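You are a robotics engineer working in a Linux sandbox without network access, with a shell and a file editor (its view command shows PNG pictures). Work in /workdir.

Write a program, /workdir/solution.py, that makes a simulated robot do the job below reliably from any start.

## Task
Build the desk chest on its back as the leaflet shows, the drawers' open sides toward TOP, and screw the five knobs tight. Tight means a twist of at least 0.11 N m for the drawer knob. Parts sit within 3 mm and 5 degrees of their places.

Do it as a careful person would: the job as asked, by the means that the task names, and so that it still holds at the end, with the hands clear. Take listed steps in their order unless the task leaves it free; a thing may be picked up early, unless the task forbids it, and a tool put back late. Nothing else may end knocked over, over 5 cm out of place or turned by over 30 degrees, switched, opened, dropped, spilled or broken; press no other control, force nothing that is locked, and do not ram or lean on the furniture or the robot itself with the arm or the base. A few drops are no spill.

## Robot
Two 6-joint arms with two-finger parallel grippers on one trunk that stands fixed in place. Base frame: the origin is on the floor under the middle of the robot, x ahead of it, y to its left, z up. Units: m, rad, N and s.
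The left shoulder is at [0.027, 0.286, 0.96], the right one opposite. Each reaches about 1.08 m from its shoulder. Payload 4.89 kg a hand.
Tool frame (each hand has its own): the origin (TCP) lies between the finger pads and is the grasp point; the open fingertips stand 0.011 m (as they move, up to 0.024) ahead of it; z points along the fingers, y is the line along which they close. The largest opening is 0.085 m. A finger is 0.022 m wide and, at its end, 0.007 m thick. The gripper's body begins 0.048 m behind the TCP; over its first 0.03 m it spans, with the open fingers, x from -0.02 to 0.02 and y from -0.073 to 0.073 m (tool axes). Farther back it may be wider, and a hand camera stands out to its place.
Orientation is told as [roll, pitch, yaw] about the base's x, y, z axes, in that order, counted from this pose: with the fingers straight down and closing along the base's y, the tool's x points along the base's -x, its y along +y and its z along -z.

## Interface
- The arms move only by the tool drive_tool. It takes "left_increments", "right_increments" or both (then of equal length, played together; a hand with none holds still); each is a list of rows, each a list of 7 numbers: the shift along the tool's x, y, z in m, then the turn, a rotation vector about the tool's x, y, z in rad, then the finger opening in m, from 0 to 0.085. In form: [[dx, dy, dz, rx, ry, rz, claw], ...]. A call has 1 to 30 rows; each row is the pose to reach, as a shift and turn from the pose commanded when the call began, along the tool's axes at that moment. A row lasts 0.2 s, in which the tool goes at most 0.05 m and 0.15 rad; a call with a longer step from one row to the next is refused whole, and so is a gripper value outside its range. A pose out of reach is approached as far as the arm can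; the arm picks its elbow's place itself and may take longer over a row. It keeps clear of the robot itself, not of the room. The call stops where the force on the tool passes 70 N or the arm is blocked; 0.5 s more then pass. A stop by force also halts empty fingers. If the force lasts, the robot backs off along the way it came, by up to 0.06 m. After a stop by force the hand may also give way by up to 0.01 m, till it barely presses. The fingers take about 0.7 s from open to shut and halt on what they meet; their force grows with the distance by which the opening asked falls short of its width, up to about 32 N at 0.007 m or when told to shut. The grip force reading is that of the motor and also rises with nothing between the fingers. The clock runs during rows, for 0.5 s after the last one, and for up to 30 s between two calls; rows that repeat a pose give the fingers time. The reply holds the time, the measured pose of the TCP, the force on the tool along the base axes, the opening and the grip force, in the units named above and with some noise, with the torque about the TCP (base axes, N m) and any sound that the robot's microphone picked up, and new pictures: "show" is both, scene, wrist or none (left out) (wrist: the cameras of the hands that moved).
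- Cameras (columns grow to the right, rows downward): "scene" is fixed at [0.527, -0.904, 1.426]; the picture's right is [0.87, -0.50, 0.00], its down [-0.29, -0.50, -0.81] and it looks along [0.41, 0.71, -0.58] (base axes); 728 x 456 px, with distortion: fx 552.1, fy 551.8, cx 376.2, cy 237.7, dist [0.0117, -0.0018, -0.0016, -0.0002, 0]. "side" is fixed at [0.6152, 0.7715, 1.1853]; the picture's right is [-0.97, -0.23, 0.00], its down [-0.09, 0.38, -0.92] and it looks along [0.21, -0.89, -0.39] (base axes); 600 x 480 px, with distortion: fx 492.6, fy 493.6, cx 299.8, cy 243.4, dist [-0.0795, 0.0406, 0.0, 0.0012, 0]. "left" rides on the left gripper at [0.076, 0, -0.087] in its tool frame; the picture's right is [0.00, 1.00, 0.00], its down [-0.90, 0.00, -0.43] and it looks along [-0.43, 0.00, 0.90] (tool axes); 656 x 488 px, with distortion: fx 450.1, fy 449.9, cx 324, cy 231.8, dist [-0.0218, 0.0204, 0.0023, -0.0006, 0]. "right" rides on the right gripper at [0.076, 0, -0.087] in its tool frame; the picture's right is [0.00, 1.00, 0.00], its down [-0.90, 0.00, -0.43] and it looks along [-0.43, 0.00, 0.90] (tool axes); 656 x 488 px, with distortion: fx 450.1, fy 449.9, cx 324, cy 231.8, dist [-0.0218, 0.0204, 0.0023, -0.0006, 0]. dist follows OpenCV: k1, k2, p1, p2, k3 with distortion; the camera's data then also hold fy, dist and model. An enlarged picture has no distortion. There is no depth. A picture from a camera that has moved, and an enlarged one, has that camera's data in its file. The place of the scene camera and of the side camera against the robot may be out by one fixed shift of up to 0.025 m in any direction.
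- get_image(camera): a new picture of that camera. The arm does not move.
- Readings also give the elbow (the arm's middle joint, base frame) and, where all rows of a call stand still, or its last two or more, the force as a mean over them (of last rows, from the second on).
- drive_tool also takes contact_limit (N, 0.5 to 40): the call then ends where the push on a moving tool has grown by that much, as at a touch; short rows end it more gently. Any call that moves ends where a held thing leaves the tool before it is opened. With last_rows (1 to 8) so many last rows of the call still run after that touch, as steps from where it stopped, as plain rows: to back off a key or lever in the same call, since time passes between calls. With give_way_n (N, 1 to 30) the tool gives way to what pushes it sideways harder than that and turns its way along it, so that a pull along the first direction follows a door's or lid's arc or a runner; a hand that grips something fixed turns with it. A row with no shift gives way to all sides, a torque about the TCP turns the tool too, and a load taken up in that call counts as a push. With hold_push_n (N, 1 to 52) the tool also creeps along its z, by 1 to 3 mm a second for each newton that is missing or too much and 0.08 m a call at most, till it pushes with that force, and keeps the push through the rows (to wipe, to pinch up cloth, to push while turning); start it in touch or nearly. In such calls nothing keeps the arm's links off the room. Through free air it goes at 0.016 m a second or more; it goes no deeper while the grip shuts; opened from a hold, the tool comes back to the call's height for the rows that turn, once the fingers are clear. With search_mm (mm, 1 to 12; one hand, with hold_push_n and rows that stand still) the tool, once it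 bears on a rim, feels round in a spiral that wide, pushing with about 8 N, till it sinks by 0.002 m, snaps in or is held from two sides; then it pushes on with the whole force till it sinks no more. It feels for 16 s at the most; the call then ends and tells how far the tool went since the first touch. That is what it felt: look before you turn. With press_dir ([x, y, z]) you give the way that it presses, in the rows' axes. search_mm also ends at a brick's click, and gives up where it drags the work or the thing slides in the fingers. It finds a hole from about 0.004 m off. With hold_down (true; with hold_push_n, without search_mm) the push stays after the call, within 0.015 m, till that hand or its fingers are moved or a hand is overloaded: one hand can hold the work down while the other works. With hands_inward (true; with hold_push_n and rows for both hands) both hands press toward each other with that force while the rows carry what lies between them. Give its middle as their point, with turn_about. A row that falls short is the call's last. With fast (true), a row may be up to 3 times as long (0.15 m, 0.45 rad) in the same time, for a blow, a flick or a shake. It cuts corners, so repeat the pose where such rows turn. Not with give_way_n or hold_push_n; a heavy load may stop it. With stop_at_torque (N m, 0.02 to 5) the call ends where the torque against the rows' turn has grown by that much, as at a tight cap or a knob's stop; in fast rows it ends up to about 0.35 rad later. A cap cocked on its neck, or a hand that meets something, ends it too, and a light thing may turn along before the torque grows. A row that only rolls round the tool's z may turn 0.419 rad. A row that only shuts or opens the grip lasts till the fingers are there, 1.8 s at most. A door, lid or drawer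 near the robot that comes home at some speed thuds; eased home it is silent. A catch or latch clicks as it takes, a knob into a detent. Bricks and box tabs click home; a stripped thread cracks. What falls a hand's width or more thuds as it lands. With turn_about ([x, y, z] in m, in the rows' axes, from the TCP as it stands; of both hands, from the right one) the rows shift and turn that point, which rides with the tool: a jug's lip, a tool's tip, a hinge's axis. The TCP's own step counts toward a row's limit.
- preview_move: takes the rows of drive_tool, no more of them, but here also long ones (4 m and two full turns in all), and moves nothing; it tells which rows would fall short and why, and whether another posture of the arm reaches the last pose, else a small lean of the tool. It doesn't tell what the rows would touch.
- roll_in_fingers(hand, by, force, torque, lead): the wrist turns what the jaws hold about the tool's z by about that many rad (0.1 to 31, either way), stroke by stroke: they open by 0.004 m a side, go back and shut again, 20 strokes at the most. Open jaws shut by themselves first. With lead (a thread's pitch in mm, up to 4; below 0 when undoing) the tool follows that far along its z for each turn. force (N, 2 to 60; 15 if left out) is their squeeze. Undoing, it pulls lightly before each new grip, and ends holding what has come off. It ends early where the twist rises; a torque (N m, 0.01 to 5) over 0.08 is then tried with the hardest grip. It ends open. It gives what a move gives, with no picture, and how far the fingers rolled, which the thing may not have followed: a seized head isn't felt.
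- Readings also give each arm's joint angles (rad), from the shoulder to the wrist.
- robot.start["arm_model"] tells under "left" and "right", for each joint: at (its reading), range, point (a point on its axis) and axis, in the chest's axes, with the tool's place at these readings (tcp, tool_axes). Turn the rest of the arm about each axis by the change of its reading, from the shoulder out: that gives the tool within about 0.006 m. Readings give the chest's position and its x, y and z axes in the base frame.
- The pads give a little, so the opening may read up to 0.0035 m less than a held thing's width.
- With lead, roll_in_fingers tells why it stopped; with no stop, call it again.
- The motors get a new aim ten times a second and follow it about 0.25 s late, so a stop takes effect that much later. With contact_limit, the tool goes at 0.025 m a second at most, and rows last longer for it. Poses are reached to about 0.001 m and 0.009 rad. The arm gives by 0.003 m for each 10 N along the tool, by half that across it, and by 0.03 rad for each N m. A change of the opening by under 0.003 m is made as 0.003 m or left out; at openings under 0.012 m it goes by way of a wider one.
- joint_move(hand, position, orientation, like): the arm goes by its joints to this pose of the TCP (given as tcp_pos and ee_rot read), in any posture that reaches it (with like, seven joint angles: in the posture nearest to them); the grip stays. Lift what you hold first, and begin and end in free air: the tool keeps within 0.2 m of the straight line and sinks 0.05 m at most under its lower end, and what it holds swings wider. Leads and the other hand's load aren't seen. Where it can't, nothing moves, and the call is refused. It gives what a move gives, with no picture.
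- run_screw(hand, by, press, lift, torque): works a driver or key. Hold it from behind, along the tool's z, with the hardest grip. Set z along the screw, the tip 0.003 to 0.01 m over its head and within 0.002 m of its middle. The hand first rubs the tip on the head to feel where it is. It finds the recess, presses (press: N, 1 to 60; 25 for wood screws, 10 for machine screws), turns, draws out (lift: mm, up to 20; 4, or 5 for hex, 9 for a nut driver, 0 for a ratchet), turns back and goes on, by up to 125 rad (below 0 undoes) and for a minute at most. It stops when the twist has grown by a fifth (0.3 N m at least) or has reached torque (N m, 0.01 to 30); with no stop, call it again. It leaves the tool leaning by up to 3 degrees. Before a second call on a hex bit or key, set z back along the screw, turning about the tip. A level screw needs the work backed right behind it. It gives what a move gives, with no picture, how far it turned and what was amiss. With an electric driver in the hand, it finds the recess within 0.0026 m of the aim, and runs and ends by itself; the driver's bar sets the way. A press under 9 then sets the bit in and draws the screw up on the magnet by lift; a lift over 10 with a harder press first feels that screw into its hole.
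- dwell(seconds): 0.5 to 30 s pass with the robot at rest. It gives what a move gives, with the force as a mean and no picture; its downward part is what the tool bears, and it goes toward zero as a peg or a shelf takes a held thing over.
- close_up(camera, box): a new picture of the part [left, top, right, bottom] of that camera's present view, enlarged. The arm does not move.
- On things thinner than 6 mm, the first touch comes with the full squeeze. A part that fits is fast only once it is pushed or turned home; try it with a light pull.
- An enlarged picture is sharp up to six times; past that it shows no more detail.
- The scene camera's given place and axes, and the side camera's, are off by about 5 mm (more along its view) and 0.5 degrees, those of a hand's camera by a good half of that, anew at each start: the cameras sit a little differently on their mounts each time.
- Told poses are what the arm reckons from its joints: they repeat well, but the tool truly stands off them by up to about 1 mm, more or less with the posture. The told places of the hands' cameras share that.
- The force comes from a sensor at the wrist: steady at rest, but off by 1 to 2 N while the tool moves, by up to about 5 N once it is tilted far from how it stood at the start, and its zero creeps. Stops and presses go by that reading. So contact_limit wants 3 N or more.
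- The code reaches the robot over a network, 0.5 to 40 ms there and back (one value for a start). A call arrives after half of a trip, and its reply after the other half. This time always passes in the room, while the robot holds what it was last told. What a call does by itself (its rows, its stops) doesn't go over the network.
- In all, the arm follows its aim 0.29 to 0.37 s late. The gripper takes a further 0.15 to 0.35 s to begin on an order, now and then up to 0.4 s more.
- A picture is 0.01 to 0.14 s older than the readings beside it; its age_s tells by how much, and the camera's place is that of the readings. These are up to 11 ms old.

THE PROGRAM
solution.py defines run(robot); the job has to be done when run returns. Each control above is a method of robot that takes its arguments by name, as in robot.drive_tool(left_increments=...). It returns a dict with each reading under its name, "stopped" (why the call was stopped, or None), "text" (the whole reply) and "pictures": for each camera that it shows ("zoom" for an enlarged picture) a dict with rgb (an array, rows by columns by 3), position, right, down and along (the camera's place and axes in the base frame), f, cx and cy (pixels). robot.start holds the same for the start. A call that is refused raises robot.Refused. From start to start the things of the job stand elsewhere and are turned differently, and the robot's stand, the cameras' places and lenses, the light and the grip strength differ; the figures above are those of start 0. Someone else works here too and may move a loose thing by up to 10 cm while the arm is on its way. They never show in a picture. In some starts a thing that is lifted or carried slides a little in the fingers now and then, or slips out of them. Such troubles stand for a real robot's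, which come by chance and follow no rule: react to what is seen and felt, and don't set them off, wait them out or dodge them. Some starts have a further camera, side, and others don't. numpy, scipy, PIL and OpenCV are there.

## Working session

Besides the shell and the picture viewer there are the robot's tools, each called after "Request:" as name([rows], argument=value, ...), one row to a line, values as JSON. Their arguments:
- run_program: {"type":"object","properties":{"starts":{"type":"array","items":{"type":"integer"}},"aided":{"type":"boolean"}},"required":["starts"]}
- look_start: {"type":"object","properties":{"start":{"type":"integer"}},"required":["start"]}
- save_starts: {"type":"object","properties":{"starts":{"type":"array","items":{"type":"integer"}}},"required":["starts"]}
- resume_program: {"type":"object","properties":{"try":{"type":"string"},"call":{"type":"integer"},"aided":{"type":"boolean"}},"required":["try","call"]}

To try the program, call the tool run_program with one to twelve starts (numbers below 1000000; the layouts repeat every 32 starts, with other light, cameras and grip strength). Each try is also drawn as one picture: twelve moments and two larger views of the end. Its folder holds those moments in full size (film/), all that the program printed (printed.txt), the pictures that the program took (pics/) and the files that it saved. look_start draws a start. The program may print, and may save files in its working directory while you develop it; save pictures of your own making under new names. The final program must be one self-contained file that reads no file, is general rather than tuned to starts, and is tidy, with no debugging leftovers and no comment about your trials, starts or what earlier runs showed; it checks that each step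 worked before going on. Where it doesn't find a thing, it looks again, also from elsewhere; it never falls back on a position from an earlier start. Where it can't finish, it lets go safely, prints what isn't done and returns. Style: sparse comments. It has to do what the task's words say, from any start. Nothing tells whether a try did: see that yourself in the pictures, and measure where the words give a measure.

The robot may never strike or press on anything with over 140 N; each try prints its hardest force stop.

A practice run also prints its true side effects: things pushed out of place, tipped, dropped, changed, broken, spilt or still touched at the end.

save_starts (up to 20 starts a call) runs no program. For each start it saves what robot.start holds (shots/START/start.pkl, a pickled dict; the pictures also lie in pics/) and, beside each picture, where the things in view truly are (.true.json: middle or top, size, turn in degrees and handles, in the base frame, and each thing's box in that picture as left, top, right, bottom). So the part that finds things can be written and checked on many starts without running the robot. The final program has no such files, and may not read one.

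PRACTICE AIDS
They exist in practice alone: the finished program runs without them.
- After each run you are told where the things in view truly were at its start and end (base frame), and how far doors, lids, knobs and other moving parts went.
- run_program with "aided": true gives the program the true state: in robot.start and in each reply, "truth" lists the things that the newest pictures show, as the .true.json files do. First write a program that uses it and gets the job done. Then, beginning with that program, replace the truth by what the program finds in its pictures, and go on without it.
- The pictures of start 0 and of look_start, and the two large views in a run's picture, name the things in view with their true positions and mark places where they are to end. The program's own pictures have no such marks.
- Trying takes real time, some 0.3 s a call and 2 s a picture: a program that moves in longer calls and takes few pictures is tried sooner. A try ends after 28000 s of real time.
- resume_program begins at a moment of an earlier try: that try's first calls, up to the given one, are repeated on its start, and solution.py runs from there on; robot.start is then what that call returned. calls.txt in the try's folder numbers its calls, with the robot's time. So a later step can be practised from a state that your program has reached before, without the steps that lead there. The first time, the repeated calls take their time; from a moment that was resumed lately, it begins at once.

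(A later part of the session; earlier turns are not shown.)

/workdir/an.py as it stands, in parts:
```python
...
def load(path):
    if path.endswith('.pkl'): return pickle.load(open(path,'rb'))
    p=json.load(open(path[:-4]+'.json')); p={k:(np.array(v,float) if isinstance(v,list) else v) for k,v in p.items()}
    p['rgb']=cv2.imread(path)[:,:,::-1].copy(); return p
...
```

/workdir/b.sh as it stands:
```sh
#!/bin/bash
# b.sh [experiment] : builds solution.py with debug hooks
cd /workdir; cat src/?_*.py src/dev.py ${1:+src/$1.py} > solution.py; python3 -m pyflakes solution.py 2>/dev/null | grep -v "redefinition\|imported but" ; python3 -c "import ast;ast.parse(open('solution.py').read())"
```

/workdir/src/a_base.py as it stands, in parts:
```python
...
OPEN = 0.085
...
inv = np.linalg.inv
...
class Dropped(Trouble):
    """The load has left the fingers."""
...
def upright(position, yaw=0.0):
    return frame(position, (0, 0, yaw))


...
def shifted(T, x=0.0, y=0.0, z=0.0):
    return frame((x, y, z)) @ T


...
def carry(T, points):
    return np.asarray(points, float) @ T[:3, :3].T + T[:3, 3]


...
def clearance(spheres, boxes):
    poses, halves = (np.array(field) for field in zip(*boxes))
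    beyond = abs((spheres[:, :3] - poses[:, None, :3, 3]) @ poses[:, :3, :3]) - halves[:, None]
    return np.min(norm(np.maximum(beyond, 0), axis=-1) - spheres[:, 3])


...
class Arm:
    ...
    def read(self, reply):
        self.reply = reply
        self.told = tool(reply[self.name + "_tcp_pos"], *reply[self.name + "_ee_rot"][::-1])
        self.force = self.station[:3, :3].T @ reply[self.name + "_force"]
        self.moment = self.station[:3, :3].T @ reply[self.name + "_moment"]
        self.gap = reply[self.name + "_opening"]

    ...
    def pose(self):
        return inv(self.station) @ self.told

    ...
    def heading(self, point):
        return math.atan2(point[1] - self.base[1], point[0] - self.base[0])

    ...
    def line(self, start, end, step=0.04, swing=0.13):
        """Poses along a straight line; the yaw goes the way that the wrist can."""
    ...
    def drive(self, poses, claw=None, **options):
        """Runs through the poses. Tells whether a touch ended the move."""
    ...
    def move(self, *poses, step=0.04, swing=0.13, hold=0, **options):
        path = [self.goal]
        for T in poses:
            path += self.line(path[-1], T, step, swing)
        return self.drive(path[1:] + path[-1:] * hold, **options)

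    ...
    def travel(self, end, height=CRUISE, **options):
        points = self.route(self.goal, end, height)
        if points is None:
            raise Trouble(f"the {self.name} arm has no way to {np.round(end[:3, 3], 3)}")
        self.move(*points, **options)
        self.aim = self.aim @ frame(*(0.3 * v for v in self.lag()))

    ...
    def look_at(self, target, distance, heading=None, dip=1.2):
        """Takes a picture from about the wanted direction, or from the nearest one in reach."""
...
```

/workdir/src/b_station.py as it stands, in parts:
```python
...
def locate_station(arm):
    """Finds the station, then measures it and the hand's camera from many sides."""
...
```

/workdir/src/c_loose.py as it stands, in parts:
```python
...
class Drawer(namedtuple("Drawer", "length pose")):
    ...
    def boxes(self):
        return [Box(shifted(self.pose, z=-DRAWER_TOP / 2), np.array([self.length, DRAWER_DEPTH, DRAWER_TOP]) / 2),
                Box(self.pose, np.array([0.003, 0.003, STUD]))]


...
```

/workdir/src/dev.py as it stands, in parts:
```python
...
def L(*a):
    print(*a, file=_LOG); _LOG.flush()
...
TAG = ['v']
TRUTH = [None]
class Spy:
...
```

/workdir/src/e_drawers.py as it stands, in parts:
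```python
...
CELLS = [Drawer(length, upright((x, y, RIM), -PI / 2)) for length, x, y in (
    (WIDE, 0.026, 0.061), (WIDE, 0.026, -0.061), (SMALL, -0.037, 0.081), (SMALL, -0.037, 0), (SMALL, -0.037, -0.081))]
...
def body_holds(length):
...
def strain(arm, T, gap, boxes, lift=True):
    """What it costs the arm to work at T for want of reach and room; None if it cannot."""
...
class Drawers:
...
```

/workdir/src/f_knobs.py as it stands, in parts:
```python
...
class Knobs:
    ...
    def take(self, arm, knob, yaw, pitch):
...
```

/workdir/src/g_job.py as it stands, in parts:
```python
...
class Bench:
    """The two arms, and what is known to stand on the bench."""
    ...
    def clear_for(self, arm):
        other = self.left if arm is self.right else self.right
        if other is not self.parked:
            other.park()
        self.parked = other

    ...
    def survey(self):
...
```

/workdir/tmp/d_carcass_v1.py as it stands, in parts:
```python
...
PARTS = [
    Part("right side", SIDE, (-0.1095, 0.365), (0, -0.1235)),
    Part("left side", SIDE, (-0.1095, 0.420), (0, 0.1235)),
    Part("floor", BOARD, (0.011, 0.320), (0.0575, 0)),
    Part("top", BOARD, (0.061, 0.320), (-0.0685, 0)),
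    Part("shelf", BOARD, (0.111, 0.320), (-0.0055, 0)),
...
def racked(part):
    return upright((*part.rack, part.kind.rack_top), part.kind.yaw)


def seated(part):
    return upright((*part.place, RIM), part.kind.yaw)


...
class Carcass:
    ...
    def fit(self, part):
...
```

```bash
cd /workdir && cat src/e_drawers.py src/f_knobs.py src/g_job.py
```

```text
# ---------------------------------------------------------------- the drawers

CELLS = [Drawer(length, upright((x, y, RIM), -PI / 2)) for length, x, y in (
    (WIDE, 0.026, 0.061), (WIDE, 0.026, -0.061), (SMALL, -0.037, 0.081), (SMALL, -0.037, 0), (SMALL, -0.037, -0.081))]
BITE = 0.016  # how far the fingertips reach down a drawer's sides
Hold = namedtuple("Hold", "cost pose width opening")


def lowest_corner(pitch, gap):
    """Where the lowest corner of the pads lies from the TCP of a tool that is pitched so."""
    return carry(tool((0, 0, 0), 0, pitch), (-0.011 * np.sign(pitch), 0, fingertip(gap)))


def body_holds(length):
    spans = [(0, DRAWER_DEPTH, 0.074), (PI, DRAWER_DEPTH, 0.074)]
    if length == SMALL:
        spans += [(PI / 2, SMALL, OPEN), (-PI / 2, SMALL, OPEN)]
    for (yaw, width, opening), pitch in itertools.product(spans, np.arange(-6, 10) / 10):
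        corner = lowest_corner(pitch, width)
        for offset in (0, 0.02, -0.02) if length == WIDE else (0,):
            pose = upright((0, 0, 0), yaw) @ tool((offset - corner[0] * abs(pitch), 0, -BITE - corner[2]), 0, pitch)
            yield Hold(pitch ** 2 + 15 * abs(offset) + 0.2 * (width == SMALL), pose, width, opening)


def stud_holds():
    for yaw, pitch in itertools.product(np.arange(0, 2 * PI, PI / 18), np.arange(4, 12) / 10):
        for signed in (pitch, -pitch):
            ahead = -np.sign(signed) * 0.0025 * (1 / math.tan(pitch) - math.tan(pitch))
            pose = tool((-ahead, 0, 0.001) - lowest_corner(signed, 0.006), 0, signed)
            yield Hold(2 + pitch ** 2 + 0.2 * (signed < 0), upright((0, 0, 0), yaw) @ pose, 0.006, 0.024)


def strain(arm, T, gap, boxes, lift=True):
    """What it costs the arm to work at T for want of reach and room; None if it cannot."""
    poses = [T, shifted(T, z=CRUISE - T[2, 3])] if lift else [T]
    if not arm.reaches(*poses):
        return None
    room = arm.room(T, gap, boxes)
    if room < 0.002:
        return None
    return 0.004 / min(arm.posture(pose)[0] for pose in poses) + 0.002 / room


class Drawers:
    def __init__(self, bench):
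        self.bench = bench

    def ways_in(self, length):
        """Every arm, hold and free cell with which a drawer of that length can be put in, and the cost."""
        boxes, ways = self.bench.boxes(), []
        free = [cell for cell in CELLS if cell.length == length and not self.bench.is_filled(cell)]
        for (rank, cell), arm, hold in itertools.product(enumerate(free), self.bench.arms, body_holds(length)):
            cost = strain(arm, shifted(cell.pose @ hold.pose, z=BITE + 0.012), hold.width + 0.008, boxes)
            if cost is not None:
                ways.append((cost + hold.cost + 0.3 * rank, arm, hold, cell))
        return sorted(ways, key=lambda way: way[0])

    def best_way_in(self, drawer, ways, boxes):
        best = None
        for cost, arm, hold, cell in ways:
            if best and cost > best[0]:
                break
            extra = strain(arm, drawer.pose @ hold.pose, hold.opening, boxes)
            if extra is not None and (not best or cost + extra < best[0]):
                best = cost + extra, arm, hold, cell
        return best

    def best_detour(self, drawer, ways, boxes):
        """An arm, a hold and a free spot on the bench from which the drawer can go in."""
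        takes = [(cost + hold.cost, arm, hold) for arm in self.bench.arms for hold in (*body_holds(drawer.length), *stud_holds())
                 if (cost := strain(arm, drawer.pose @ hold.pose, hold.opening, boxes)) is not None]
        spots = []
        for x, y in itertools.product(np.arange(-0.19, 0.03, 0.03), np.arange(-0.5, 0.12, 0.04)):
            room = clearance(np.array([(x, y, z, 0) for z in (0.02, 0.08)]), boxes)
            if room > drawer.length / 2 + 0.03:
                spots.append((0.02 / (room - drawer.length / 2) + 0.5 * norm((x, y) - drawer.pose[:2, 3]), x, y))
        places = []
        for (cost, x, y), yaw in itertools.product(sorted(spots)[:25], np.arange(0, 2 * PI, PI / 4)):
            place = Drawer(drawer.length, upright((x, y, DRAWER_TOP), yaw))
            way = self.best_way_in(place, ways[:40], boxes)
            if way:
                places.append((cost + way[0], place))
        for _, arm, hold in sorted(takes, key=lambda take: take[0])[:30]:
            for _, place in sorted(places, key=lambda pair: pair[0]):
                cost = strain(arm, place.pose @ hold.pose, hold.opening, boxes)
                if cost is not None and cost < 0.4:
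                    return arm, hold, place
        return None

    def study(self, drawer):
        """The drawer from close by, its open side toward its -y; None if it is no longer there."""
        bench, views, votes = self.bench, [], 0
        arm = bench.nearer(drawer.pose[:3, 3])
        boxes = bench.boxes(drawer)
        ahead = arm.heading(drawer.pose[:3, 3])
        across = ahead + wrap(2 * (turn_of(drawer.pose)[2] + PI / 2 - ahead)) / 2
        first = np.clip(across - ahead, -0.9, 0.9)
        for swing, dip in ((first, 0.9), (first - math.copysign(1.0, first), 1.1), (first, 0.7), (1.2, 0.8), (-1.2, 0.8)):
            views.append(arm.look_at(shifted(drawer.pose, z=-0.01)[:3, 3], 0.26, ahead + swing, dip))
            if len(views) < 2:
                continue
            found = [new for new in find_drawers(views[-2:], drawer.pose[:3, 3], 0.09)
                     if new.length == drawer.length and norm(new.pose[:3, 3] - drawer.pose[:3, 3]) < 0.02]
            if not found:
                return None
            votes = sum(open_side_votes(view, found[0], boxes) for view in views + bench.views_of(drawer))
            if abs(votes) >= 2:
                return Drawer(drawer.length, found[0].pose @ upright((0, 0, 0), 0 if votes > 0 else PI))
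        raise Trouble("the open side of a drawer is not to be seen")

    def take(self, arm, drawer, hold):
        """Grips the drawer after a last look; gives the tool's pose in the drawer's frame."""
        self.bench.clear_for(arm)
        arm.travel(shifted(drawer.pose @ hold.pose, z=0.04), claw=hold.opening, hold=2)
        pose, share = fit_outline([arm.look()], drawer_edges(drawer.length), drawer.pose, (0.004, 0.004, 0, 0, 0, 0.06))
        self.bench.note('take', share, pose, drawer.pose)
        if share < 0.4:
            raise Trouble("the drawer is no longer where it was")
        if hold.width < DRAWER_DEPTH:
            arm.move(shifted(pose @ hold.pose, z=0.012))
            arm.rest()
            arm.move(shifted(pose @ hold.pose, z=-0.006), step=0.002, contact_limit=4)
            pose[2, 3] += np.clip(arm.pose[2, 3] + 0.0016 - (pose @ hold.pose)[2, 3], -0.003, 0.003)
            arm.move(shifted(pose @ hold.pose, z=0.003))
        taken = inv(pose) @ close_on(arm, pose @ hold.pose, hold.opening, hold.width)
        arm.move(shifted(arm.goal, z=0.02), step=0.005)
        return aligned(taken, hold.pose)

    def move_aside(self, drawer, arm, hold, place):
        held = self.take(arm, drawer, hold)
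        down = place.pose @ held
        arm.travel(shifted(down, z=0.03))
        self.bench.held_note(arm, drawer, held)
        arm.move(shifted(down, z=-0.006), step=0.004, contact_limit=4)
        arm.move(shifted(down, z=arm.pose[2, 3] - down[2, 3]))
        arm.grip(hold.opening)
        arm.move(shifted(arm.goal, z=0.04))

    def put_in(self, drawer, arm, hold, cell):
        held = self.take(arm, drawer, hold)
        seat = cell.pose @ held
        arm.travel(shifted(seat, z=DRAWER_TOP + 0.015))
        self.bench.held_note(arm, drawer, held)
        for x, y in NUDGES:
            if enter(arm, shifted(seat, x, y), DRAWER_TOP, drawer.length / 2):
                break
        else:
            raise Trouble("a drawer does not go in")
        left = slide(arm, shifted(seat, x, y, BITE + 0.003), 0)
        arm.grip(hold.width + 0.008)
        arm.move(shifted(arm.goal, z=0.04))
        self.bench.filled.append(cell)
        self.bench.drawer_done(arm, cell, (x, y), left)

    def fit_next(self):
        bench = self.bench
        ways = {length: self.ways_in(length) for length in {drawer.length for drawer in bench.drawers}}
        order = sorted(bench.drawers, key=lambda drawer: norm(drawer.pose[:2, 3] - bench.right.base[:2]))
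        for rough in order:
            drawer = self.study(rough)
            if drawer is None:
                raise Trouble("a drawer is no longer where it was")
            boxes = bench.boxes(rough)
            way = self.best_way_in(drawer, ways[drawer.length], boxes)
            bench.note('way', drawer, way)
            if way and way[0] < 2.5:
                self.put_in(drawer, *way[1:])
                bench.drawers = [other for other in bench.drawers if other is not rough]
                return
            detour = self.best_detour(drawer, ways[drawer.length], boxes)
            bench.note('detour', detour)
            if detour:
                self.move_aside(drawer, *detour)
                bench.drawers = [detour[2] if other is rough else other for other in bench.drawers]
                return
        raise Trouble("no drawer can be taken")


# ---------------------------------------------------------------- the knobs

KNOB_WIDTH, LEAD = 0.023, 0.001
LOOSE = 0.033  # opening with which the fingers swing round the knob
TIGHT = 0.19  # N m, well over the 0.11 asked for, as the wrist's reading is noisy


def knob_hold(yaw, pitch):
    return tool((0, 0, 0.015), yaw, pitch) @ frame((0, 0, 0.006 - fingertip(KNOB_WIDTH)))


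def find_stud(view, front, within=0.004):
    """The foot of a grey stud near that point of a drawer's front, if one shows."""
    step = 0.00025
    grid = level_grid(front + (0, 0, STUD / 2), within + 0.009, step)
    if not view.sees(grid[::8, ::8]).all():
        return None
    rgb = view.colours(grid)
    warmth = (rgb[..., 0] - rgb[..., 2]) / (rgb[..., 0] + rgb[..., 2] + 10)
    sight = front - view.pose[:3, 3]
    lean, at = sight[:2] / sight[2] * STUD / 2, level_grid((0, 0, 0), 0.009, step)[..., :2]
    radius = norm(at - np.clip(at @ lean / (lean @ lean + 1e-12), -1, 1)[..., None] * lean, axis=-1)
    stud, ring = radius < 0.0029, (radius > 0.0031) & (radius < 0.005)
    scores = cv2.filter2D(warmth, -1, (ring / ring.sum() - stud / stud.sum()).astype(np.float32))
    scores[norm((grid - front)[..., :2], axis=-1) > within] = 0
    return grid[np.unravel_index(scores.argmax(), scores.shape)] - (0, 0, STUD / 2) if scores.max() > 0.1 else None


class Knobs:
    def __init__(self, bench):
        self.bench = bench

    def sweep(self, arm, seat, pitch, boxes):
        """The widest range of yaws through which the hand can turn a knob that sits there."""
        yaws = arm.heading(seat[:3, 3]) + np.arange(-2.7, 2.71, 0.15)
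        free = [arm.reaches(*(shifted(seat @ knob_hold(yaw, pitch), z=z) for z in (0, 0.03)), spare=0.01)
                and arm.room(seat @ knob_hold(yaw, pitch), LOOSE, boxes) > 0.002 for yaw in yaws]
        runs = [list(run) for ok, run in itertools.groupby(range(len(yaws)), free.__getitem__) if ok]
        run = max(runs, key=len, default=[0])
        return yaws[run[0]], yaws[run[-1]]

    def plan(self, knob, cell):
        boxes, best = self.bench.boxes(knob), None
        seat = upright(cell.pose[:3, 3])
        for arm, pitch in itertools.product(self.bench.arms, np.arange(0, -0.81, -0.1)):
            low, high = self.sweep(arm, seat, pitch, boxes)
            if high - low < 1.2:
                continue
            ahead = arm.heading(knob[:3, 3])
            for yaw in ahead + np.arange(-2.4, 2.41, 0.2):
                cost = strain(arm, upright(knob[:3, 3]) @ knob_hold(yaw, pitch), 0.04, boxes)
                if cost is not None:
                    cost += pitch ** 2 + 1.5 / (high - low) + 0.02 * abs(yaw - ahead)
                    if not best or cost < best[0]:
                        best = cost, arm, pitch, yaw, (low, high)
        return best

    def take(self, arm, knob, yaw, pitch):
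        T = upright(knob[:3, 3]) @ knob_hold(yaw, pitch)
        arm.travel(shifted(T, z=0.045), claw=0.044, hold=2)
        pose, share = fit_outline([arm.look()], KNOB_EDGES, upright(knob[:3, 3]), (0.006, 0.006, 0, 0, 0, 0))
        self.bench.note('knob take', share, pose, knob)
        if share < 0.5:
            raise Trouble("the knob is no longer where it was")
        pose = pose @ upright((0, 0, 0), yaw)
        taken = inv(pose) @ close_on(arm, pose @ knob_hold(0, pitch), 0.044, KNOB_WIDTH)
        arm.move(shifted(arm.goal, z=0.02), step=0.005)
        return aligned(taken, knob_hold(0, pitch))

    def locate_stud(self, arm, cell):
        middle, found = cell.pose[:3, 3], []
        for swing in (-0.5, 0.5, 0, 1, -1):
            stud = find_stud(arm.look_at(middle, 0.22, arm.heading(middle) + swing, 1.15), middle)
            found += [] if stud is None else [stud]
            if len(found) >= 2:
                self.bench.note('stud', (np.array(found) - middle)[:, :2].ravel() * 1000)
                return np.mean(found, 0)
        raise Trouble("a drawer's stud is not to be seen")

    def set_on(self, arm, stud, held):
        """Feels the drawer's front with the knob, then lowers it until it sinks over the stud. Gives the hold."""
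        beside = shifted(stud, y=-0.017)
        arm.move(shifted(beside, z=STUD + 0.012) @ held, shifted(beside, z=0.007) @ held, step=0.01)
        if not arm.move(shifted(beside, z=-0.008) @ held, step=0.002, contact_limit=5):
            raise Trouble("the knob does not touch the drawer")
        drop = (arm.pose @ inv(held))[2, 3] - stud[2, 3]
        held = shifted(held, z=drop)
        arm.move(shifted(beside, z=STUD + 0.012) @ held, shifted(stud, z=STUD + 0.012) @ held, step=0.01, hold=2)
        view = arm.look()
        knob = arm.pose @ inv(held)
        seen, share = fit_outline([view], KNOB_EDGES, knob, (0.004, 0, 0, 0, 0, 0))
        self.bench.note('in hand', drop * 1000, share, (inv(knob) @ seen)[:3, 3] * 1000)
        if share > 0.5:
            held = inv(seen) @ arm.pose
        for x, y in NUDGES * 0.8:
            top = shifted(stud, x, y, STUD)
            arm.settle(shifted(top, z=0.004) @ held)
            arm.move(shifted(top, z=-0.0045) @ held, step=0.0012, hold=3)
            knob = arm.pose @ inv(held)
            self.bench.note('set', x, y, (knob[:3, 3] - top[:3, 3]) * 1000)
            if knob[2, 3] < top[2, 3] - 0.0015:
                return held
            arm.move(shifted(top, z=0.005) @ held)
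        raise Trouble("a knob does not find its stud")

    def twist(self, arm):
        """The torque about the upright, as a mean of several readings."""
        readings = []
        for _ in range(3):
            arm.rest(3)
            readings.append(arm.moment[2])
        return np.mean(readings)

    def tighten(self, arm, pose_at, yaw):
        """With the fingers round the seated knob, turns it in small steps until it bears enough torque."""
        free = self.twist(arm)
        arm.grip(0)
        for step in range(1, 16):
            arm.drive([pose_at(yaw - 0.035 * step)] * 3)
            self.bench.note('step', step, abs(arm.moment[2] - free))
            if abs(arm.moment[2] - free) > TIGHT + 0.02 and abs(self.twist(arm) - free) > TIGHT:
                return True
        return False

    def screw(self, arm, held, pitch, sweep, front):
        """Turns the knob down stroke by stroke, and tight."""
        low, high = sweep
        x, y, start = (arm.pose @ inv(held))[:3, 3]
        hold, turn = held, 0.0

        def pose_at(yaw, ahead=0.0):
            return upright((x, y, max(front, start - (turn + ahead) * LEAD / 2 / PI) - 0.001), yaw) @ hold

        def yaw_now():
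            return (low + high) / 2 + wrap(tool_angles(arm.pose)[0] - (low + high) / 2)

        def arc(start, end, swing):
            return np.linspace(start, end, 2 + int(abs(end - start) / swing))[1:]

        for _ in range(45):
            first = yaw_now()
            yaws = arc(first, low, 0.14 if turn + first - low < 33 else 0.1)
            stopped = arm.drive([pose_at(yaw, first - yaw) for yaw in yaws], stop_at_torque=0.18)
            turn += first - yaw_now()
            hold = knob_hold(0, pitch)
            back = [arm.goal] + [shifted(pose_at(yaw), z=0.001) for yaw in arc(yaw_now(), high, 0.3)]
            arm.drive(back + back[-1:] * 3, claw=[LOOSE] * (len(back) + 2) + [LOOSE if stopped else 0], fast=True)
            self.bench.note('stroke', turn, stopped)
            if stopped and self.tighten(arm, pose_at, high):
                return turn
            if abs(arm.gap - KNOB_WIDTH) > 0.003 or turn > 55:
                break
        raise Trouble("a knob does not get tight")

    def fit(self, cell):
        bench = self.bench
        plans = [(plan, knob) for knob in bench.knobs if (plan := self.plan(knob, cell))]
        if not plans:
            raise Trouble("no knob is in reach")
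        (_, arm, pitch, yaw, sweep), knob = min(plans, key=lambda pair: pair[0][0])
        bench.note('knob plan', arm.name, pitch, yaw, sweep)
        bench.clear_for(arm)
        arm.claw = OPEN
        stud = upright(self.locate_stud(arm, cell), sweep[1])
        held = self.take(arm, knob, yaw, pitch)
        bench.knobs = [other for other in bench.knobs if other is not knob]
        arm.travel(shifted(stud @ held, z=STUD + 0.015))
        bench.held_knob(arm, held)
        held = self.set_on(arm, stud, held)
        result = self.screw(arm, held, pitch, sweep, stud[2, 3])
        arm.grip(LOOSE)
        arm.move(shifted(arm.goal, z=0.03))
        bench.screwed.append(stud)
        bench.knob_done(arm, cell, result)


# ---------------------------------------------------------------- the job

class Bench:
    """The two arms, and what is known to stand on the bench."""

    def __init__(self, robot):
        self.arms = self.left, self.right = Arm(robot, "left"), Arm(robot, "right")
        self.parts = {part: racked(part) for part in PARTS}
        self.drawers, self.knobs, self.views = [], [], []
        self.filled, self.screwed = [], []
        self.parked = None

    def clear_for(self, arm):
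        other = self.left if arm is self.right else self.right
        if other is not self.parked:
            other.park()
        self.parked = other

    def nearer(self, point):
        arm = min(self.arms, key=lambda arm: norm(point - arm.base) + 0.1 * (arm is self.parked))
        self.clear_for(arm)
        return arm

    def is_filled(self, cell):
        return any(cell is other for other in self.filled)

    def boxes(self, but=None):
        return ([part_box(part, T) for part, T in self.parts.items() if part is not but]
                + [box for drawer in self.drawers + self.filled if drawer is not but for box in drawer.boxes]
                + [knob_box(knob) for knob in self.knobs + self.screwed if knob is not but])

    def views_of(self, drawer):
        return [view for view in self.views if stud_shows([view], drawer.pose) > 0.04]

    def survey(self):
        self.clear_for(self.right)
        self.right.claw = OPEN
        spots = ((-0.08, -0.05, 0.3, 1.3), (0.08, -0.15, 0.5, 1.25), (-0.02, -0.42, 0, 1.3), (0.12, -0.42, -0.3, 1.1),
                 (0.0, -0.25, -0.7, 1.15))
        self.views = [self.right.look_at((x, y, 0), 0.5, heading, dip) for x, y, heading, dip in spots]
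        area = (0.03, -0.22), (0.3, 0.42)
        self.drawers = [drawer for drawer in find_drawers(self.views, *area) if not on_station(drawer.pose)]
        self.knobs = [knob for knob in find_knobs(self.views, *area) if not on_station(knob)]

    def seated_drawer(self, arm, cell):
        middle = cell.pose[:3, 3]
        views = [arm.look_at(middle, 0.24, arm.heading(middle) + swing, 1.0) for swing in (-0.6, 0.6)]
        edges = polygon_edges(rectangle(cell.length + 0.0005, DRAWER_DEPTH + 0.0005), 0)
        front, share = fit_outline(views, edges, cell.pose, (0.002, 0.002, 0.004, 0, 0, 0))
        self.note('front', share, (front[:3, 3] - middle) * 1000)
        return front, share


def on_station(T):
    x, y = T[:2, 3]
    return -0.09 < x < 0.1 and abs(y) < 0.14 or y > 0.185
```

```bash
cd /workdir && cat src/dev.py src/x3.py src/x5.py tl.py; ls runs; nproc; free -g
```

```text
# ---- development only
import pickle, os
np.set_printoptions(suppress=True, linewidth=200, precision=4)
_LOG = open('log.txt', 'w')
def L(*a):
    print(*a, file=_LOG); _LOG.flush()
_n = [0]
_View_init = View.__init__
TAG = ['v']
TRUTH = [None]
class Spy:
    def __init__(s, robot): s._r = robot; s.start = robot.start; s.Refused = robot.Refused; s.n = 0
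    def __getattr__(s, k):
        f = getattr(s._r, k)
        def g(**kw):
            r = f(**kw); s.n += 1; CALLS[0] = s.n
            if r.get('truth') and r.get('pictures'):
                T = r['truth']; TRUTH[0] = T if isinstance(T, list) else T['things']
            return r
        return g
CALLS = [0]
def _init(self, picture, arm):
    _View_init(self, picture, arm)
    if getattr(arm, 'robot', None) is not None:
        _n[0] += 1
        name = '%03d_%s_%s' % (_n[0], TAG[0], arm.name[0]); self.name = name
        d = {k: v for k, v in picture.items() if k != 'rgb'}
        cv2.imwrite(name + '.png', picture['rgb'][:, :, ::-1])
        pickle.dump(dict(picture=d, station=arm.station, mount=arm.mount, truth=TRUTH[0], tool=arm.pose, gap=arm.gap), open(name + '.pkl', 'wb'))
View.__init__ = _init
_drive = Arm.drive
def _drv(self, poses, claw=None, **o):
    try:
        return _drive(self, poses, claw, **o)
    finally:
        e = np.r_[self.pose[:3, 3] - poses[-1][:3, 3], turn_of(self.pose @ inv(poses[-1]))] * 1000
        extra = [l for l in self.reply['text'].split('\n') if not l.startswith(('left_', 'right_', 'chest', 'time', 'left joints', 'right joints'))]
        L(' ', CALLS[0], self.name[0], 't%.0f' % self.reply['time'], len(poses), np.round(self.pose[:3, 3], 4), np.round(tool_angles(self.pose), 2), 'e', np.round(e, 1), 'F', np.round(self.force, 1), 'M', np.round(self.moment, 2), 'g', self.gap, 'm%.3f' % self.posture(self.pose)[0], self.reply['stopped'] or '', ' | '.join(extra)[:200] if 'force on the tool changed' not in self.reply['text'] else '')
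Arm.drive = _drv

def nearest(arm, c, name=''):
    c = carry(arm.station, c); T = [t for t in TRUTH[0] or [] if name in t['name']]
    if not T: return ''
    t = min(T, key=lambda t: norm(np.array(t['centre']) - c))
    return '%s yaw %s tilt %s' % (((np.array(t['centre']) - c) * 1000).round(1), t['yaw'], t['tilt'])
def over(self, part, arm, hold):
    TAG[0] = 'over'; arm.look()
    L('OVER', part.name, arm.name, 'hold', hold[:3, 3], tool_angles(hold).round(2), 'truth-belief', nearest(arm, carry(arm.pose @ inv(hold), (0, 0, -part.kind.height / 2))))
def done(self, part, arm, off, left):
    TAG[0] = 'in'; c = seated(part)[:3, 3]
    arm.look_at(c, 0.27, arm.heading(c) * (1 if part.kind is not BOARD else 0.3), 0.9)
    L('DONE', part.name, arm.name, np.array(off) * 1000, 'left %.1f' % (left * 1000), nearest(arm, c - (0, 0, part.kind.height / 2)))
def short(x):
    if isinstance(x, np.ndarray) and x.shape == (4, 4): return 'T%s%s' % (x[:3, 3].round(4), (tool_angles(x) if x[2, 2] < 0.5 and x[2, 2] != 1 else turn_of(x)).round(2))
    if isinstance(x, tuple): return '(' + ' '.join(map(short, x)) + ')'
    if isinstance(x, Arm): return x.name
    if isinstance(x, float): return '%.3f' % x
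    return str(x)
def note(self, *a): L('NOTE', *map(short, a))
def held_note(self, arm, drawer, held):
    TAG[0] = 'held'; v = arm.look(); P = arm.pose @ inv(held)
    L('HELD drawer', short(held), 'truth-belief', nearest(arm, carry(P, (0, 0, -0.038)), 'drawer'), 'belief yaw %.1f' % np.degrees(turn_of(P)[2]))
    pickle.dump(P, open(v.name + '.P', 'wb')); TAG[0] = 'dr'
def held_knob(self, arm, held):
    TAG[0] = 'heldk'; v = arm.look(); P = arm.pose @ inv(held)
    L('HELD knob', short(held), 'truth-belief', nearest(arm, carry(P, (0, 0, 0.0115)), 'knob'))
    pickle.dump(P, open(v.name + '.P', 'wb')); TAG[0] = 'kn'
def drawer_done(self, arm, cell, off, left):
    self.seated_drawer(arm, cell)
    L('DONE drawer', arm.name, np.array(off) * 1000, 'left %.1f' % (left * 1000), nearest(arm, cell.pose[:3, 3] - (0, 0, 0.038), 'drawer'))
def knob_done(self, arm, cell, result): L('DONE knob', arm.name, result)
for f in (over, done, note, held_note, held_knob, drawer_done, knob_done): setattr(Bench, f.__name__, f)
def state(b, name):
    L('STATE', name, 'call', CALLS[0])
    pickle.dump([(a.station, a.mount, a.aim, a.claw) for a in b.arms], open('state_%s.pkl' % name, 'wb'))
def run(robot):
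    robot = Spy(robot)
    try: job(robot)
    except Exception as e:
        import traceback; L('FAIL', traceback.format_exc()[-500:]); print('FAIL', e)
        r = robot.get_image(camera='scene'); cv2.imwrite('fail.png', r['pictures']['scene']['rgb'][:, :, ::-1]); L(r.get('truth'))
def job(robot):
    b = Bench(robot)
    if robot.start['time'] > 1:
        for a, st in zip(b.arms, RESUME[1]): a.station, a.mount, a.aim, a.claw = [np.array(v) for v in st[:3]] + [st[3]]
        b.parts = {part: seated(part) for part in PARTS}
        if RESUME[0] == 'drawers': b.filled = list(CELLS)
    else:
        for arm in b.arms:
            TAG[0] = 'cal'; b.clear_for(arm); locate_station(arm)
        TAG[0] = 'sur'; b.survey()
        L('FOUND', len(b.drawers), len(b.knobs))
        for part in PARTS:
            L('PART', part.name)
            Carcass(b).fit(part)
        state(b, 'carcass')
    if not b.filled:
        TAG[0] = 'sur'; b.survey(); TAG[0] = 'dr'
        L('FOUND', len(b.drawers), len(b.knobs))
        for k in range(14):
            if len(b.filled) == 5: break
            L('PART drawer')
            Drawers(b).fit_next()
        state(b, 'drawers')
    TAG[0] = 'sur'; b.survey(); TAG[0] = 'kn'
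    L('FOUND', len(b.drawers), len(b.knobs))
    for cell in CELLS:
        L('PART knob')
        Knobs(b).fit(cell)
    for a in b.arms: a.park()

def run(robot):
    robot = Spy(robot); b = Bench(robot)
    for a, st in zip(b.arms, FRAMES): a.station, a.mount = map(np.array, st)
    arm = b.left; arm.claw = OPEN
    P = upright((0.023, 0.319, 0.030), PI / 2)
    E = polygon_edges(rectangle(0.233, 0.085), 0)
    def see():
        vs = [arm.look_at(P[:3, 3], 0.33, s, 1.2) for s in (-0.4, 0.4)]
        T, share = fit_outline(vs, E, P, (0.008, 0.008, 0, 0, 0, 0.06))
        L('SEE', T[:3, 3], turn_of(T), share, [t for t in TRUTH[0] if 'shelf' in t['name']]); return T
    for trial, (push, yawerr) in enumerate(((0.002, 0), (0.002, 0.02))):
        P = see()
        H = P @ upright((0.03, 0, 0), PI + yawerr)
        def at(y, depth, roll):   # y: finger A's pad beyond the edge; A at the tool's -y
            T = H @ tool((0, y, 0.011 - depth))
            return turned(T, H[:3, 0] * roll, carry(T, (0, -0.0425, 0.011)))
        arm.travel(at(-0.003, -0.02, 0.08), 0.15)
        arm.move(at(-0.003, 0.004, 0.08), step=0.005, contact_limit=8)
        arm.move(at(push, 0.004, 0.08), step=0.001)
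        arm.drive([at(push + 0.0002 * k, 0.004, 0.08 - 0.01 * k) for k in range(1, 9)] + [at(push + 0.0016, 0.004, 0)] * 2)
        for d in (0.007, 0.010): arm.move(at(push + 0.0016, d, 0), step=0.001, hold=2)
        TAG[0] = 'pinch'; arm.look()
        arm.grip(0); arm.move(shifted(arm.goal, z=0.02), step=0.005, hold=2); arm.look()
        L([t for t in TRUTH[0] if 'shelf' in t['name']])
        arm.move(shifted(arm.goal, z=-0.02), step=0.005, contact_limit=5); arm.grip(OPEN); arm.move(shifted(arm.goal, z=0.03), step=0.003)
    for press in (0.002, 0.005):
        P = see(); L('DRAG', press)
        T = P @ tool((0, 0, 0.011), PI / 2 * 3)
        arm.travel(shifted(T, z=0.02), 0.15); arm.move(shifted(T, z=-0.004), step=0.002, contact_limit=4)
        T = shifted(arm.goal, z=-press); arm.move(T, hold=2)
        arm.move(shifted(T, x=0.015), step=0.003)
        arm.move(turned(arm.goal, (0, 0, 0.15), arm.goal[:3, 3]), swing=0.03)
        arm.move(shifted(arm.goal, z=0.03))
    see()
import sys, glob, pickle, types
src=''.join(open('/workdir/src/'+f).read() for f in sorted(__import__('os').listdir('/workdir/src')) if f[1]=='_' and f.endswith('.py'))
exec(src)
np.set_printoptions(suppress=True, linewidth=200, precision=4)
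def loadv(f,station=None,mount=None):
    d=pickle.load(open(f[:-4]+'.pkl','rb')); p=dict(d['picture']); p['rgb']=cv2.imread(f[:-4]+'.png')[:,:,::-1].copy()
    a=types.SimpleNamespace(station=d['station'] if station is None else station,mount=d['mount'] if mount is None else mount,gap=d.get('gap',0.085),pose=d.get('tool',np.eye(4)))
    v=View(p,a); v.d=d; v.name=f; T=d['truth']; v.truth=T if isinstance(T,list) or T is None else T['things']; return v
class FakeRobot:
    def __init__(s,n=0): s.start=pickle.load(open(f'/workdir/shots/{n}/start.pkl','rb'))

def draw(v,edges,T,k=3,pad=15):
    px=v.project(carry(T,edges[:,:2])); lo=np.maximum(px.reshape(-1,2).min(0)-pad,0).astype(int); hi=np.minimum(px.reshape(-1,2).max(0)+pad,v.rgb.shape[1::-1]).astype(int)
    if (hi-lo).min()<4: return np.zeros((10,10,3),np.uint8)
    im=cv2.resize(v.rgb[lo[1]:hi[1],lo[0]:hi[0],::-1].astype(np.uint8),None,fx=k,fy=k,interpolation=cv2.INTER_CUBIC)
    ends, faces = carry(T, edges[:, :2]), edges[:, 2:] @ T[:3, :3].T; sight=v.pose[:3,3]-ends.mean(1)
    ok=(np.einsum("nkj,nj->nk", faces, sight).max(1)>0.05*norm(sight,axis=1))&v.sees(ends).all(1)
    for p in px[ok].mean(1): cv2.circle(im,tuple((((p-lo+0.5)*k-0.5)*16).astype(int)),20,(255,255,0),-1,cv2.LINE_AA,4)
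    return im
def sheet(ims,cols,size,out='tmp/a.png'):
    cells=[]
    for im in ims:
        s=min(size[0]/im.shape[1],size[1]/im.shape[0]); r=cv2.resize(im,None,fx=s,fy=s,interpolation=cv2.INTER_AREA); c=np.zeros((size[1],size[0],3),np.uint8); c[:r.shape[0],:r.shape[1]]=r[:size[1],:size[0]]; cells.append(c)
    while len(cells)%cols: cells.append(cells[0]*0)
    cv2.imwrite(out,np.vstack([np.hstack(cells[i:i+cols]) for i in range(0,len(cells),cols)]))
002_start1
003_start0
004_start0
005_start1
006_start1
006_start9
007_start1
008_start1
009_start1
010_start1
011_start1
012_start1
013_start1
014_start1
015_start0
015_start14
015_start2
015_start5
015_start7
015_start9
016_start0
017_start14
017_start2
017_start7
017_start9
018_start0
019_start0
020_start0
021_start0
022_start0
023_start1
023_start12
023_start13
023_start2
023_start3
023_start5
023_start6
023_start7
023_start8
023_start9
024_start12
024_start8
025_start12
2
               total        used        free      shared  buff/cache   available
Mem:               3           0           3           0           0           3
Swap:              0           0           0
```

View /workdir/start0/pics/000_scene.png

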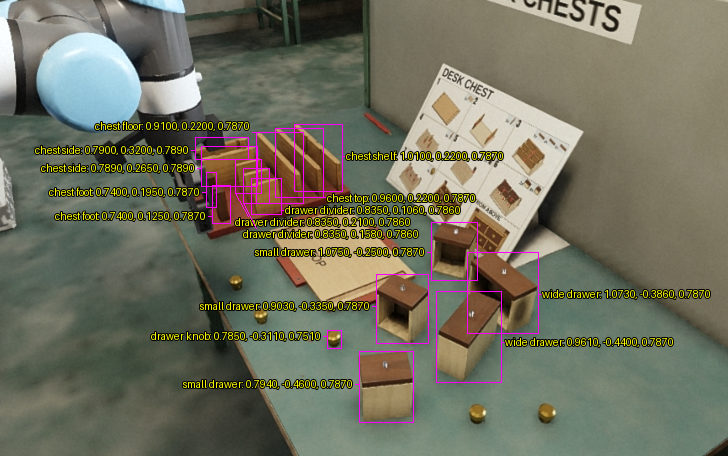

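```bash
cd /workdir && ls runs/023_start7 | grep -v "png\|pkl\|\.P$"; cat runs/023_start7/printed.txt | tail -8 | cut -c1-400; grep -n "left the tool" runs/02[34]*/log.txt | cut -c1-260; python3 - <<'P'
import json,pickle
d=json.load(open('/workdir/shots/0/pics/'+sorted(f for f in __import__('os').listdir('/workdir/shots/0/pics') if 'scene.true' in f)[0]))
T=d if isinstance(d,list) else d['things']
for t in T[:30]: print({k:v for k,v in t.items() if k not in('box',)})
P
```

```text
calls.txt
film
log.txt
pics
printed.txt
solution.py
FAIL the right arm stopped: stopped in row 27 (right hand): the held thing left the tool; the commanded pose is now the measured one
runs/023_start12/log.txt:105:  122 l t193 5 [0.0505 0.32   0.1869] [ 1.57  0.3  -0.  ] e [ -0.5   0.  -13.1  -3.6  -4.2   2.6] F [-0.6 -2.1  0.7] M [ 0.32 -0.05  0.  ] g 0.0 m0.059 stopped in row 5 (left hand): the held thing left the tool; the commanded pose 
runs/023_start12/log.txt:113:<run_path>.Trouble: the left arm stopped: stopped in row 5 (left hand): the held thing left the tool; the commanded pose is now the measured one
runs/023_start6/log.txt:372:  393 l t639 28 [-0.147   0.0533  0.2001] [-0.45  0.    0.  ] e [ -172.     -8.3    49.1     3.2     1.9 -2737.9] F [ 0.1  0.  -0.4] M [ 0.01  0.   -0.01] g 0.0 m0.151 stopped in row 5 (left hand): the held thing left the tool; the 
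runs/023_start6/log.txt:380:<run_path>.Trouble: the left arm stopped: stopped in row 5 (left hand): the held thing left the tool; the commanded pose is now the measured one
runs/023_start7/log.txt:318:  334 r t579 35 [-0.1208 -0.4738  0.2003] [-2.31 -0.5   0.  ] e [ 69.6  26.2  78.8  -1.   -3.8 831.6] F [1.6 0.6 1. ] M [-0.01  0.18 -0.05] g 0.0095 m0.142 stopped in row 27 (right hand): the held thing left the tool; the commanded 
runs/023_start7/log.txt:326:<run_path>.Trouble: the right arm stopped: stopped in row 27 (right hand): the held thing left the tool; the commanded pose is now the measured one
runs/023_start8/log.txt:158:  173 l t292 6 [-0.0425  0.0844  0.2005] [ 0.   -0.2   0.01] e [-5.7 43.9 -0.9  5.4  0.   2. ] F [-0.3  0.4 -0.1] M [-0.09 -0.02 -0.01] g 0.0 m0.075 stopped in row 5 (left hand): the held thing left the tool; the commanded pose is n
runs/023_start8/log.txt:166:<run_path>.Trouble: the left arm stopped: stopped in row 5 (left hand): the held thing left the tool; the commanded pose is now the measured one
runs/024_start12/log.txt:34:  55 l t77 16 [-0.0196 -0.1227  0.1834] [ 0.  -0.5 -0. ] e [ 0.1  0.8 73.3 -0.   3.   3.6] F [0.9 0.6 0.6] M [-0.06  0.15 -0.05] g 0.0 m0.023 stopped in row 14 (left hand): the held thing left the tool; the commanded pose is now the
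runs/024_start12/log.txt:42:<run_path>.Trouble: the left arm stopped: stopped in row 14 (left hand): the held thing left the tool; the commanded pose is now the measured one
{'name': 'chest side', 'centre': [0.79, 0.32, 0.789], 'size': [0.014, 0.165, 0.09], 'yaw': 90.0, 'tilt': 180, 'foot_top_z': [0.744, 0.834]}
{'name': 'chest side', 'centre': [0.789, 0.265, 0.789], 'size': [0.014, 0.165, 0.09], 'yaw': -90.0, 'tilt': 0, 'foot_top_z': [0.744, 0.834]}
{'name': 'chest top', 'centre': [0.96, 0.22, 0.787], 'size': [0.245, 0.012, 0.085], 'yaw': -90.0, 'tilt': 0, 'foot_top_z': [0.744, 0.829]}
{'name': 'chest shelf', 'centre': [1.01, 0.22, 0.787], 'size': [0.245, 0.012, 0.085], 'yaw': -90.0, 'tilt': 0, 'foot_top_z': [0.744, 0.829]}
{'name': 'chest floor', 'centre': [0.91, 0.22, 0.787], 'size': [0.245, 0.012, 0.085], 'yaw': -90.0, 'tilt': 0, 'foot_top_z': [0.744, 0.829]}
{'name': 'drawer divider', 'centre': [0.835, 0.21, 0.786], 'size': [0.01, 0.056, 0.085], 'yaw': -90.0, 'tilt': 0, 'foot_top_z': [0.744, 0.829]}
{'name': 'drawer divider', 'centre': [0.835, 0.158, 0.786], 'size': [0.01, 0.056, 0.085], 'yaw': -90.0, 'tilt': 0, 'foot_top_z': [0.744, 0.829]}
{'name': 'drawer divider', 'centre': [0.835, 0.106, 0.786], 'size': [0.01, 0.056, 0.085], 'yaw': -90.0, 'tilt': 0, 'foot_top_z': [0.744, 0.829]}
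{'name': 'chest foot', 'centre': [0.74, 0.195, 0.787], 'size': [0.028, 0.02, 0.085], 'yaw': -90.0, 'tilt': 0, 'foot_top_z': [0.744, 0.829]}
{'name': 'chest foot', 'centre': [0.74, 0.125, 0.787], 'size': [0.028, 0.02, 0.085], 'yaw': -90.0, 'tilt': 0, 'foot_top_z': [0.744, 0.829]}
{'name': 'small drawer', 'centre': [1.075, -0.25, 0.787], 'size': [0.07, 0.05, 0.094], 'yaw': -55.0, 'tilt': 0, 'foot_top_z': [0.74, 0.834]}
{'name': 'small drawer', 'centre': [0.794, -0.46, 0.787], 'size': [0.07, 0.05, 0.094], 'yaw': 157.0, 'tilt': 0, 'foot_top_z': [0.74, 0.834]}
{'name': 'small drawer', 'centre': [0.903, -0.335, 0.787], 'size': [0.07, 0.05, 0.094], 'yaw': -67.0, 'tilt': 0, 'foot_top_z': [0.74, 0.834]}
{'name': 'wide drawer', 'centre': [1.073, -0.386, 0.787], 'size': [0.11, 0.05, 0.094], 'yaw': -89.0, 'tilt': 0, 'foot_top_z': [0.74, 0.834]}
{'name': 'wide drawer', 'centre': [0.961, -0.44, 0.787], 'size': [0.11, 0.05, 0.094], 'yaw': -156.0, 'tilt': 0, 'foot_top_z': [0.74, 0.834]}
{'name': 'drawer knob', 'centre': [0.785, -0.311, 0.751], 'size': [0.023, 0.023, 0.023], 'yaw': 155.0, 'tilt': 0, 'foot_top_z': [0.74, 0.763]}
```

```bash
cd /workdir && mkdir -p v1 && cp -r src v1/ && cp tl.py v1/ && python3 - <<'P'
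s=open('src/x3.py').read()
head=s[:s.index('def run(robot):')]
body='''
import random
def dropit(b, arm, a, z, low, name):
    """a, z: tool poses at the two ends; low: load's reach below the TCP"""
    f = rng.random()
    pts = arm.line(a, z, 0.01)
    T = pts[int(f * (len(pts) - 1))]; T2 = pts[min(len(pts) - 1, int(f * (len(pts) - 1)) + rng.choice([0, 3, 8]))]
    reach = low[1]
    top = max([0.0 + 0.018 * (T[1, 3] > 0.15) + 0.01] + [carry(x.pose, (0, 0, x.half[2]))[2] for x in b.boxes(low[2]) if clearance(np.array([(*T[:2, 3], x.pose[2, 3], 0)]), [x]) < reach])
    h = top + 0.03 + low[0]
    T = shifted(T, z=h - T[2, 3]); T2 = shifted(T2, z=h - T2[2, 3])
    arm.travel(T)
    path = [T] + arm.line(T, T2, 0.025)
    path += path[-1:] * 3
    try: arm.drive(path, claw=min(OPEN, arm.gap + 0.012))
    except Trouble as e: L('stop', e)
    p = arm.pose[:3, 3] * (1, 1, 0) + (0, 0, 0.03)
    arm.move(shifted(arm.goal, z=0.05), claw=OPEN)
    L('DROP', name, p, 'height', h - low[0]); CASE[0] += 1
    for swing, dip in ((-1.1, 1.1), (-0.55, 0.85), (0, 1.45), (0, 0.95), (0.55, 1.2), (1.1, 0.9), (1.5, 1.35)):
        TAG[0] = 'c%d%s' % (CASE[0], name.split()[-1])
        try: arm.look_at(p, 0.38, arm.heading(p) + swing, dip)
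        except Trouble as e: L(e)
    pickle.dump(dict(name=name, p=p, parts=[(k.name, v) for k, v in b.parts.items()], drawers=[tuple(d) for d in b.drawers + b.filled], knobs=b.knobs), open('case%d.pk' % CASE[0], 'wb'))
    L([(t['name'], np.round(carry(inv(arm.station), t['centre']), 3), t['yaw'], t['tilt']) for t in TRUTH[0] if name.split()[-1] in t['name']])
CASE = [0]
def run(robot):
    global rng
    rng = random.Random(str(robot.start['left_tcp_pos']) + str(robot.start['right_tcp_pos']))
    robot = Spy(robot); b = Bench(robot)
    try: job(b)
    except Exception as e:
        import traceback; L('FAIL', traceback.format_exc()[-500:]); print('FAIL', e)
def job(b):
    for arm in b.arms:
        TAG[0] = 'cal'; b.clear_for(arm); locate_station(arm)
    TAG[0] = 'sur'; b.survey()
    k = rng.choice([0, 0, 1, 2, 2, 3, 5, 5, 7, 8, 10, 10]); L('K', k)
    def dropover(self, part, arm, hold):
        if PARTS.index(part) < k: return
        b.parts.pop(part)
        dropit(b, arm, racked(part) @ hold, seated(part) @ hold, (part.kind.height + hold[2, 3], part.kind.length / 2 + 0.01, part), part.name)
        raise Dropped()
    Bench.over = dropover; Bench.done = lambda *a: None
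    for part in PARTS[:k + 3]:
        try: Carcass(b).fit(part)
        except Trouble as e: L('T', e)
    D = Drawers(b); K = Knobs(b)
    for n in range(3):
        try:
            TAG[0] = 'x'; knob = b.knobs.pop(rng.randrange(len(b.knobs))); cell = rng.choice(CELLS)
            plan = K.plan(knob, cell)
            if not plan: continue
            _, arm, pitch, yaw, sweep = plan; b.clear_for(arm)
            held = K.take(arm, knob, yaw, pitch)
            dropit(b, arm, knob @ upright((0, 0, 0), yaw) @ held, upright(cell.pose[:3, 3], yaw) @ held, (held[2, 3], 0.03, None), 'knob')
        except Trouble as e: L('T', e)
    n = 0
    for d in rng.sample(b.drawers, len(b.drawers)):
        try:
            TAG[0] = 'x'; boxes = b.boxes(d)
            takes = [(c + h.cost, b.right, h) for h in body_holds(d.length) if (c := strain(b.right, d.pose @ h.pose, h.opening, boxes)) is not None]
            if not takes or n == 3: continue
            _, arm, hold = min(takes, key=lambda t: t[0]); held = D.take(arm, d, hold); n += 1
            b.drawers = [o for o in b.drawers if o is not d]
            end = d.pose.copy(); end[:2, 3] = rng.choice(CELLS[1::3]).pose[:2, 3]
            dropit(b, arm, d.pose @ held, end @ held, (0.085 + held[2, 3], 0.06, None), 'drawer')
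        except Trouble as e: L('T', e)
'''
open('src/x6.py','w').write(head+body)
P
cp tmp/d_carcass_v1.py /tmp/dv1.py; ./b.sh x6
```

```text
(no output)
```

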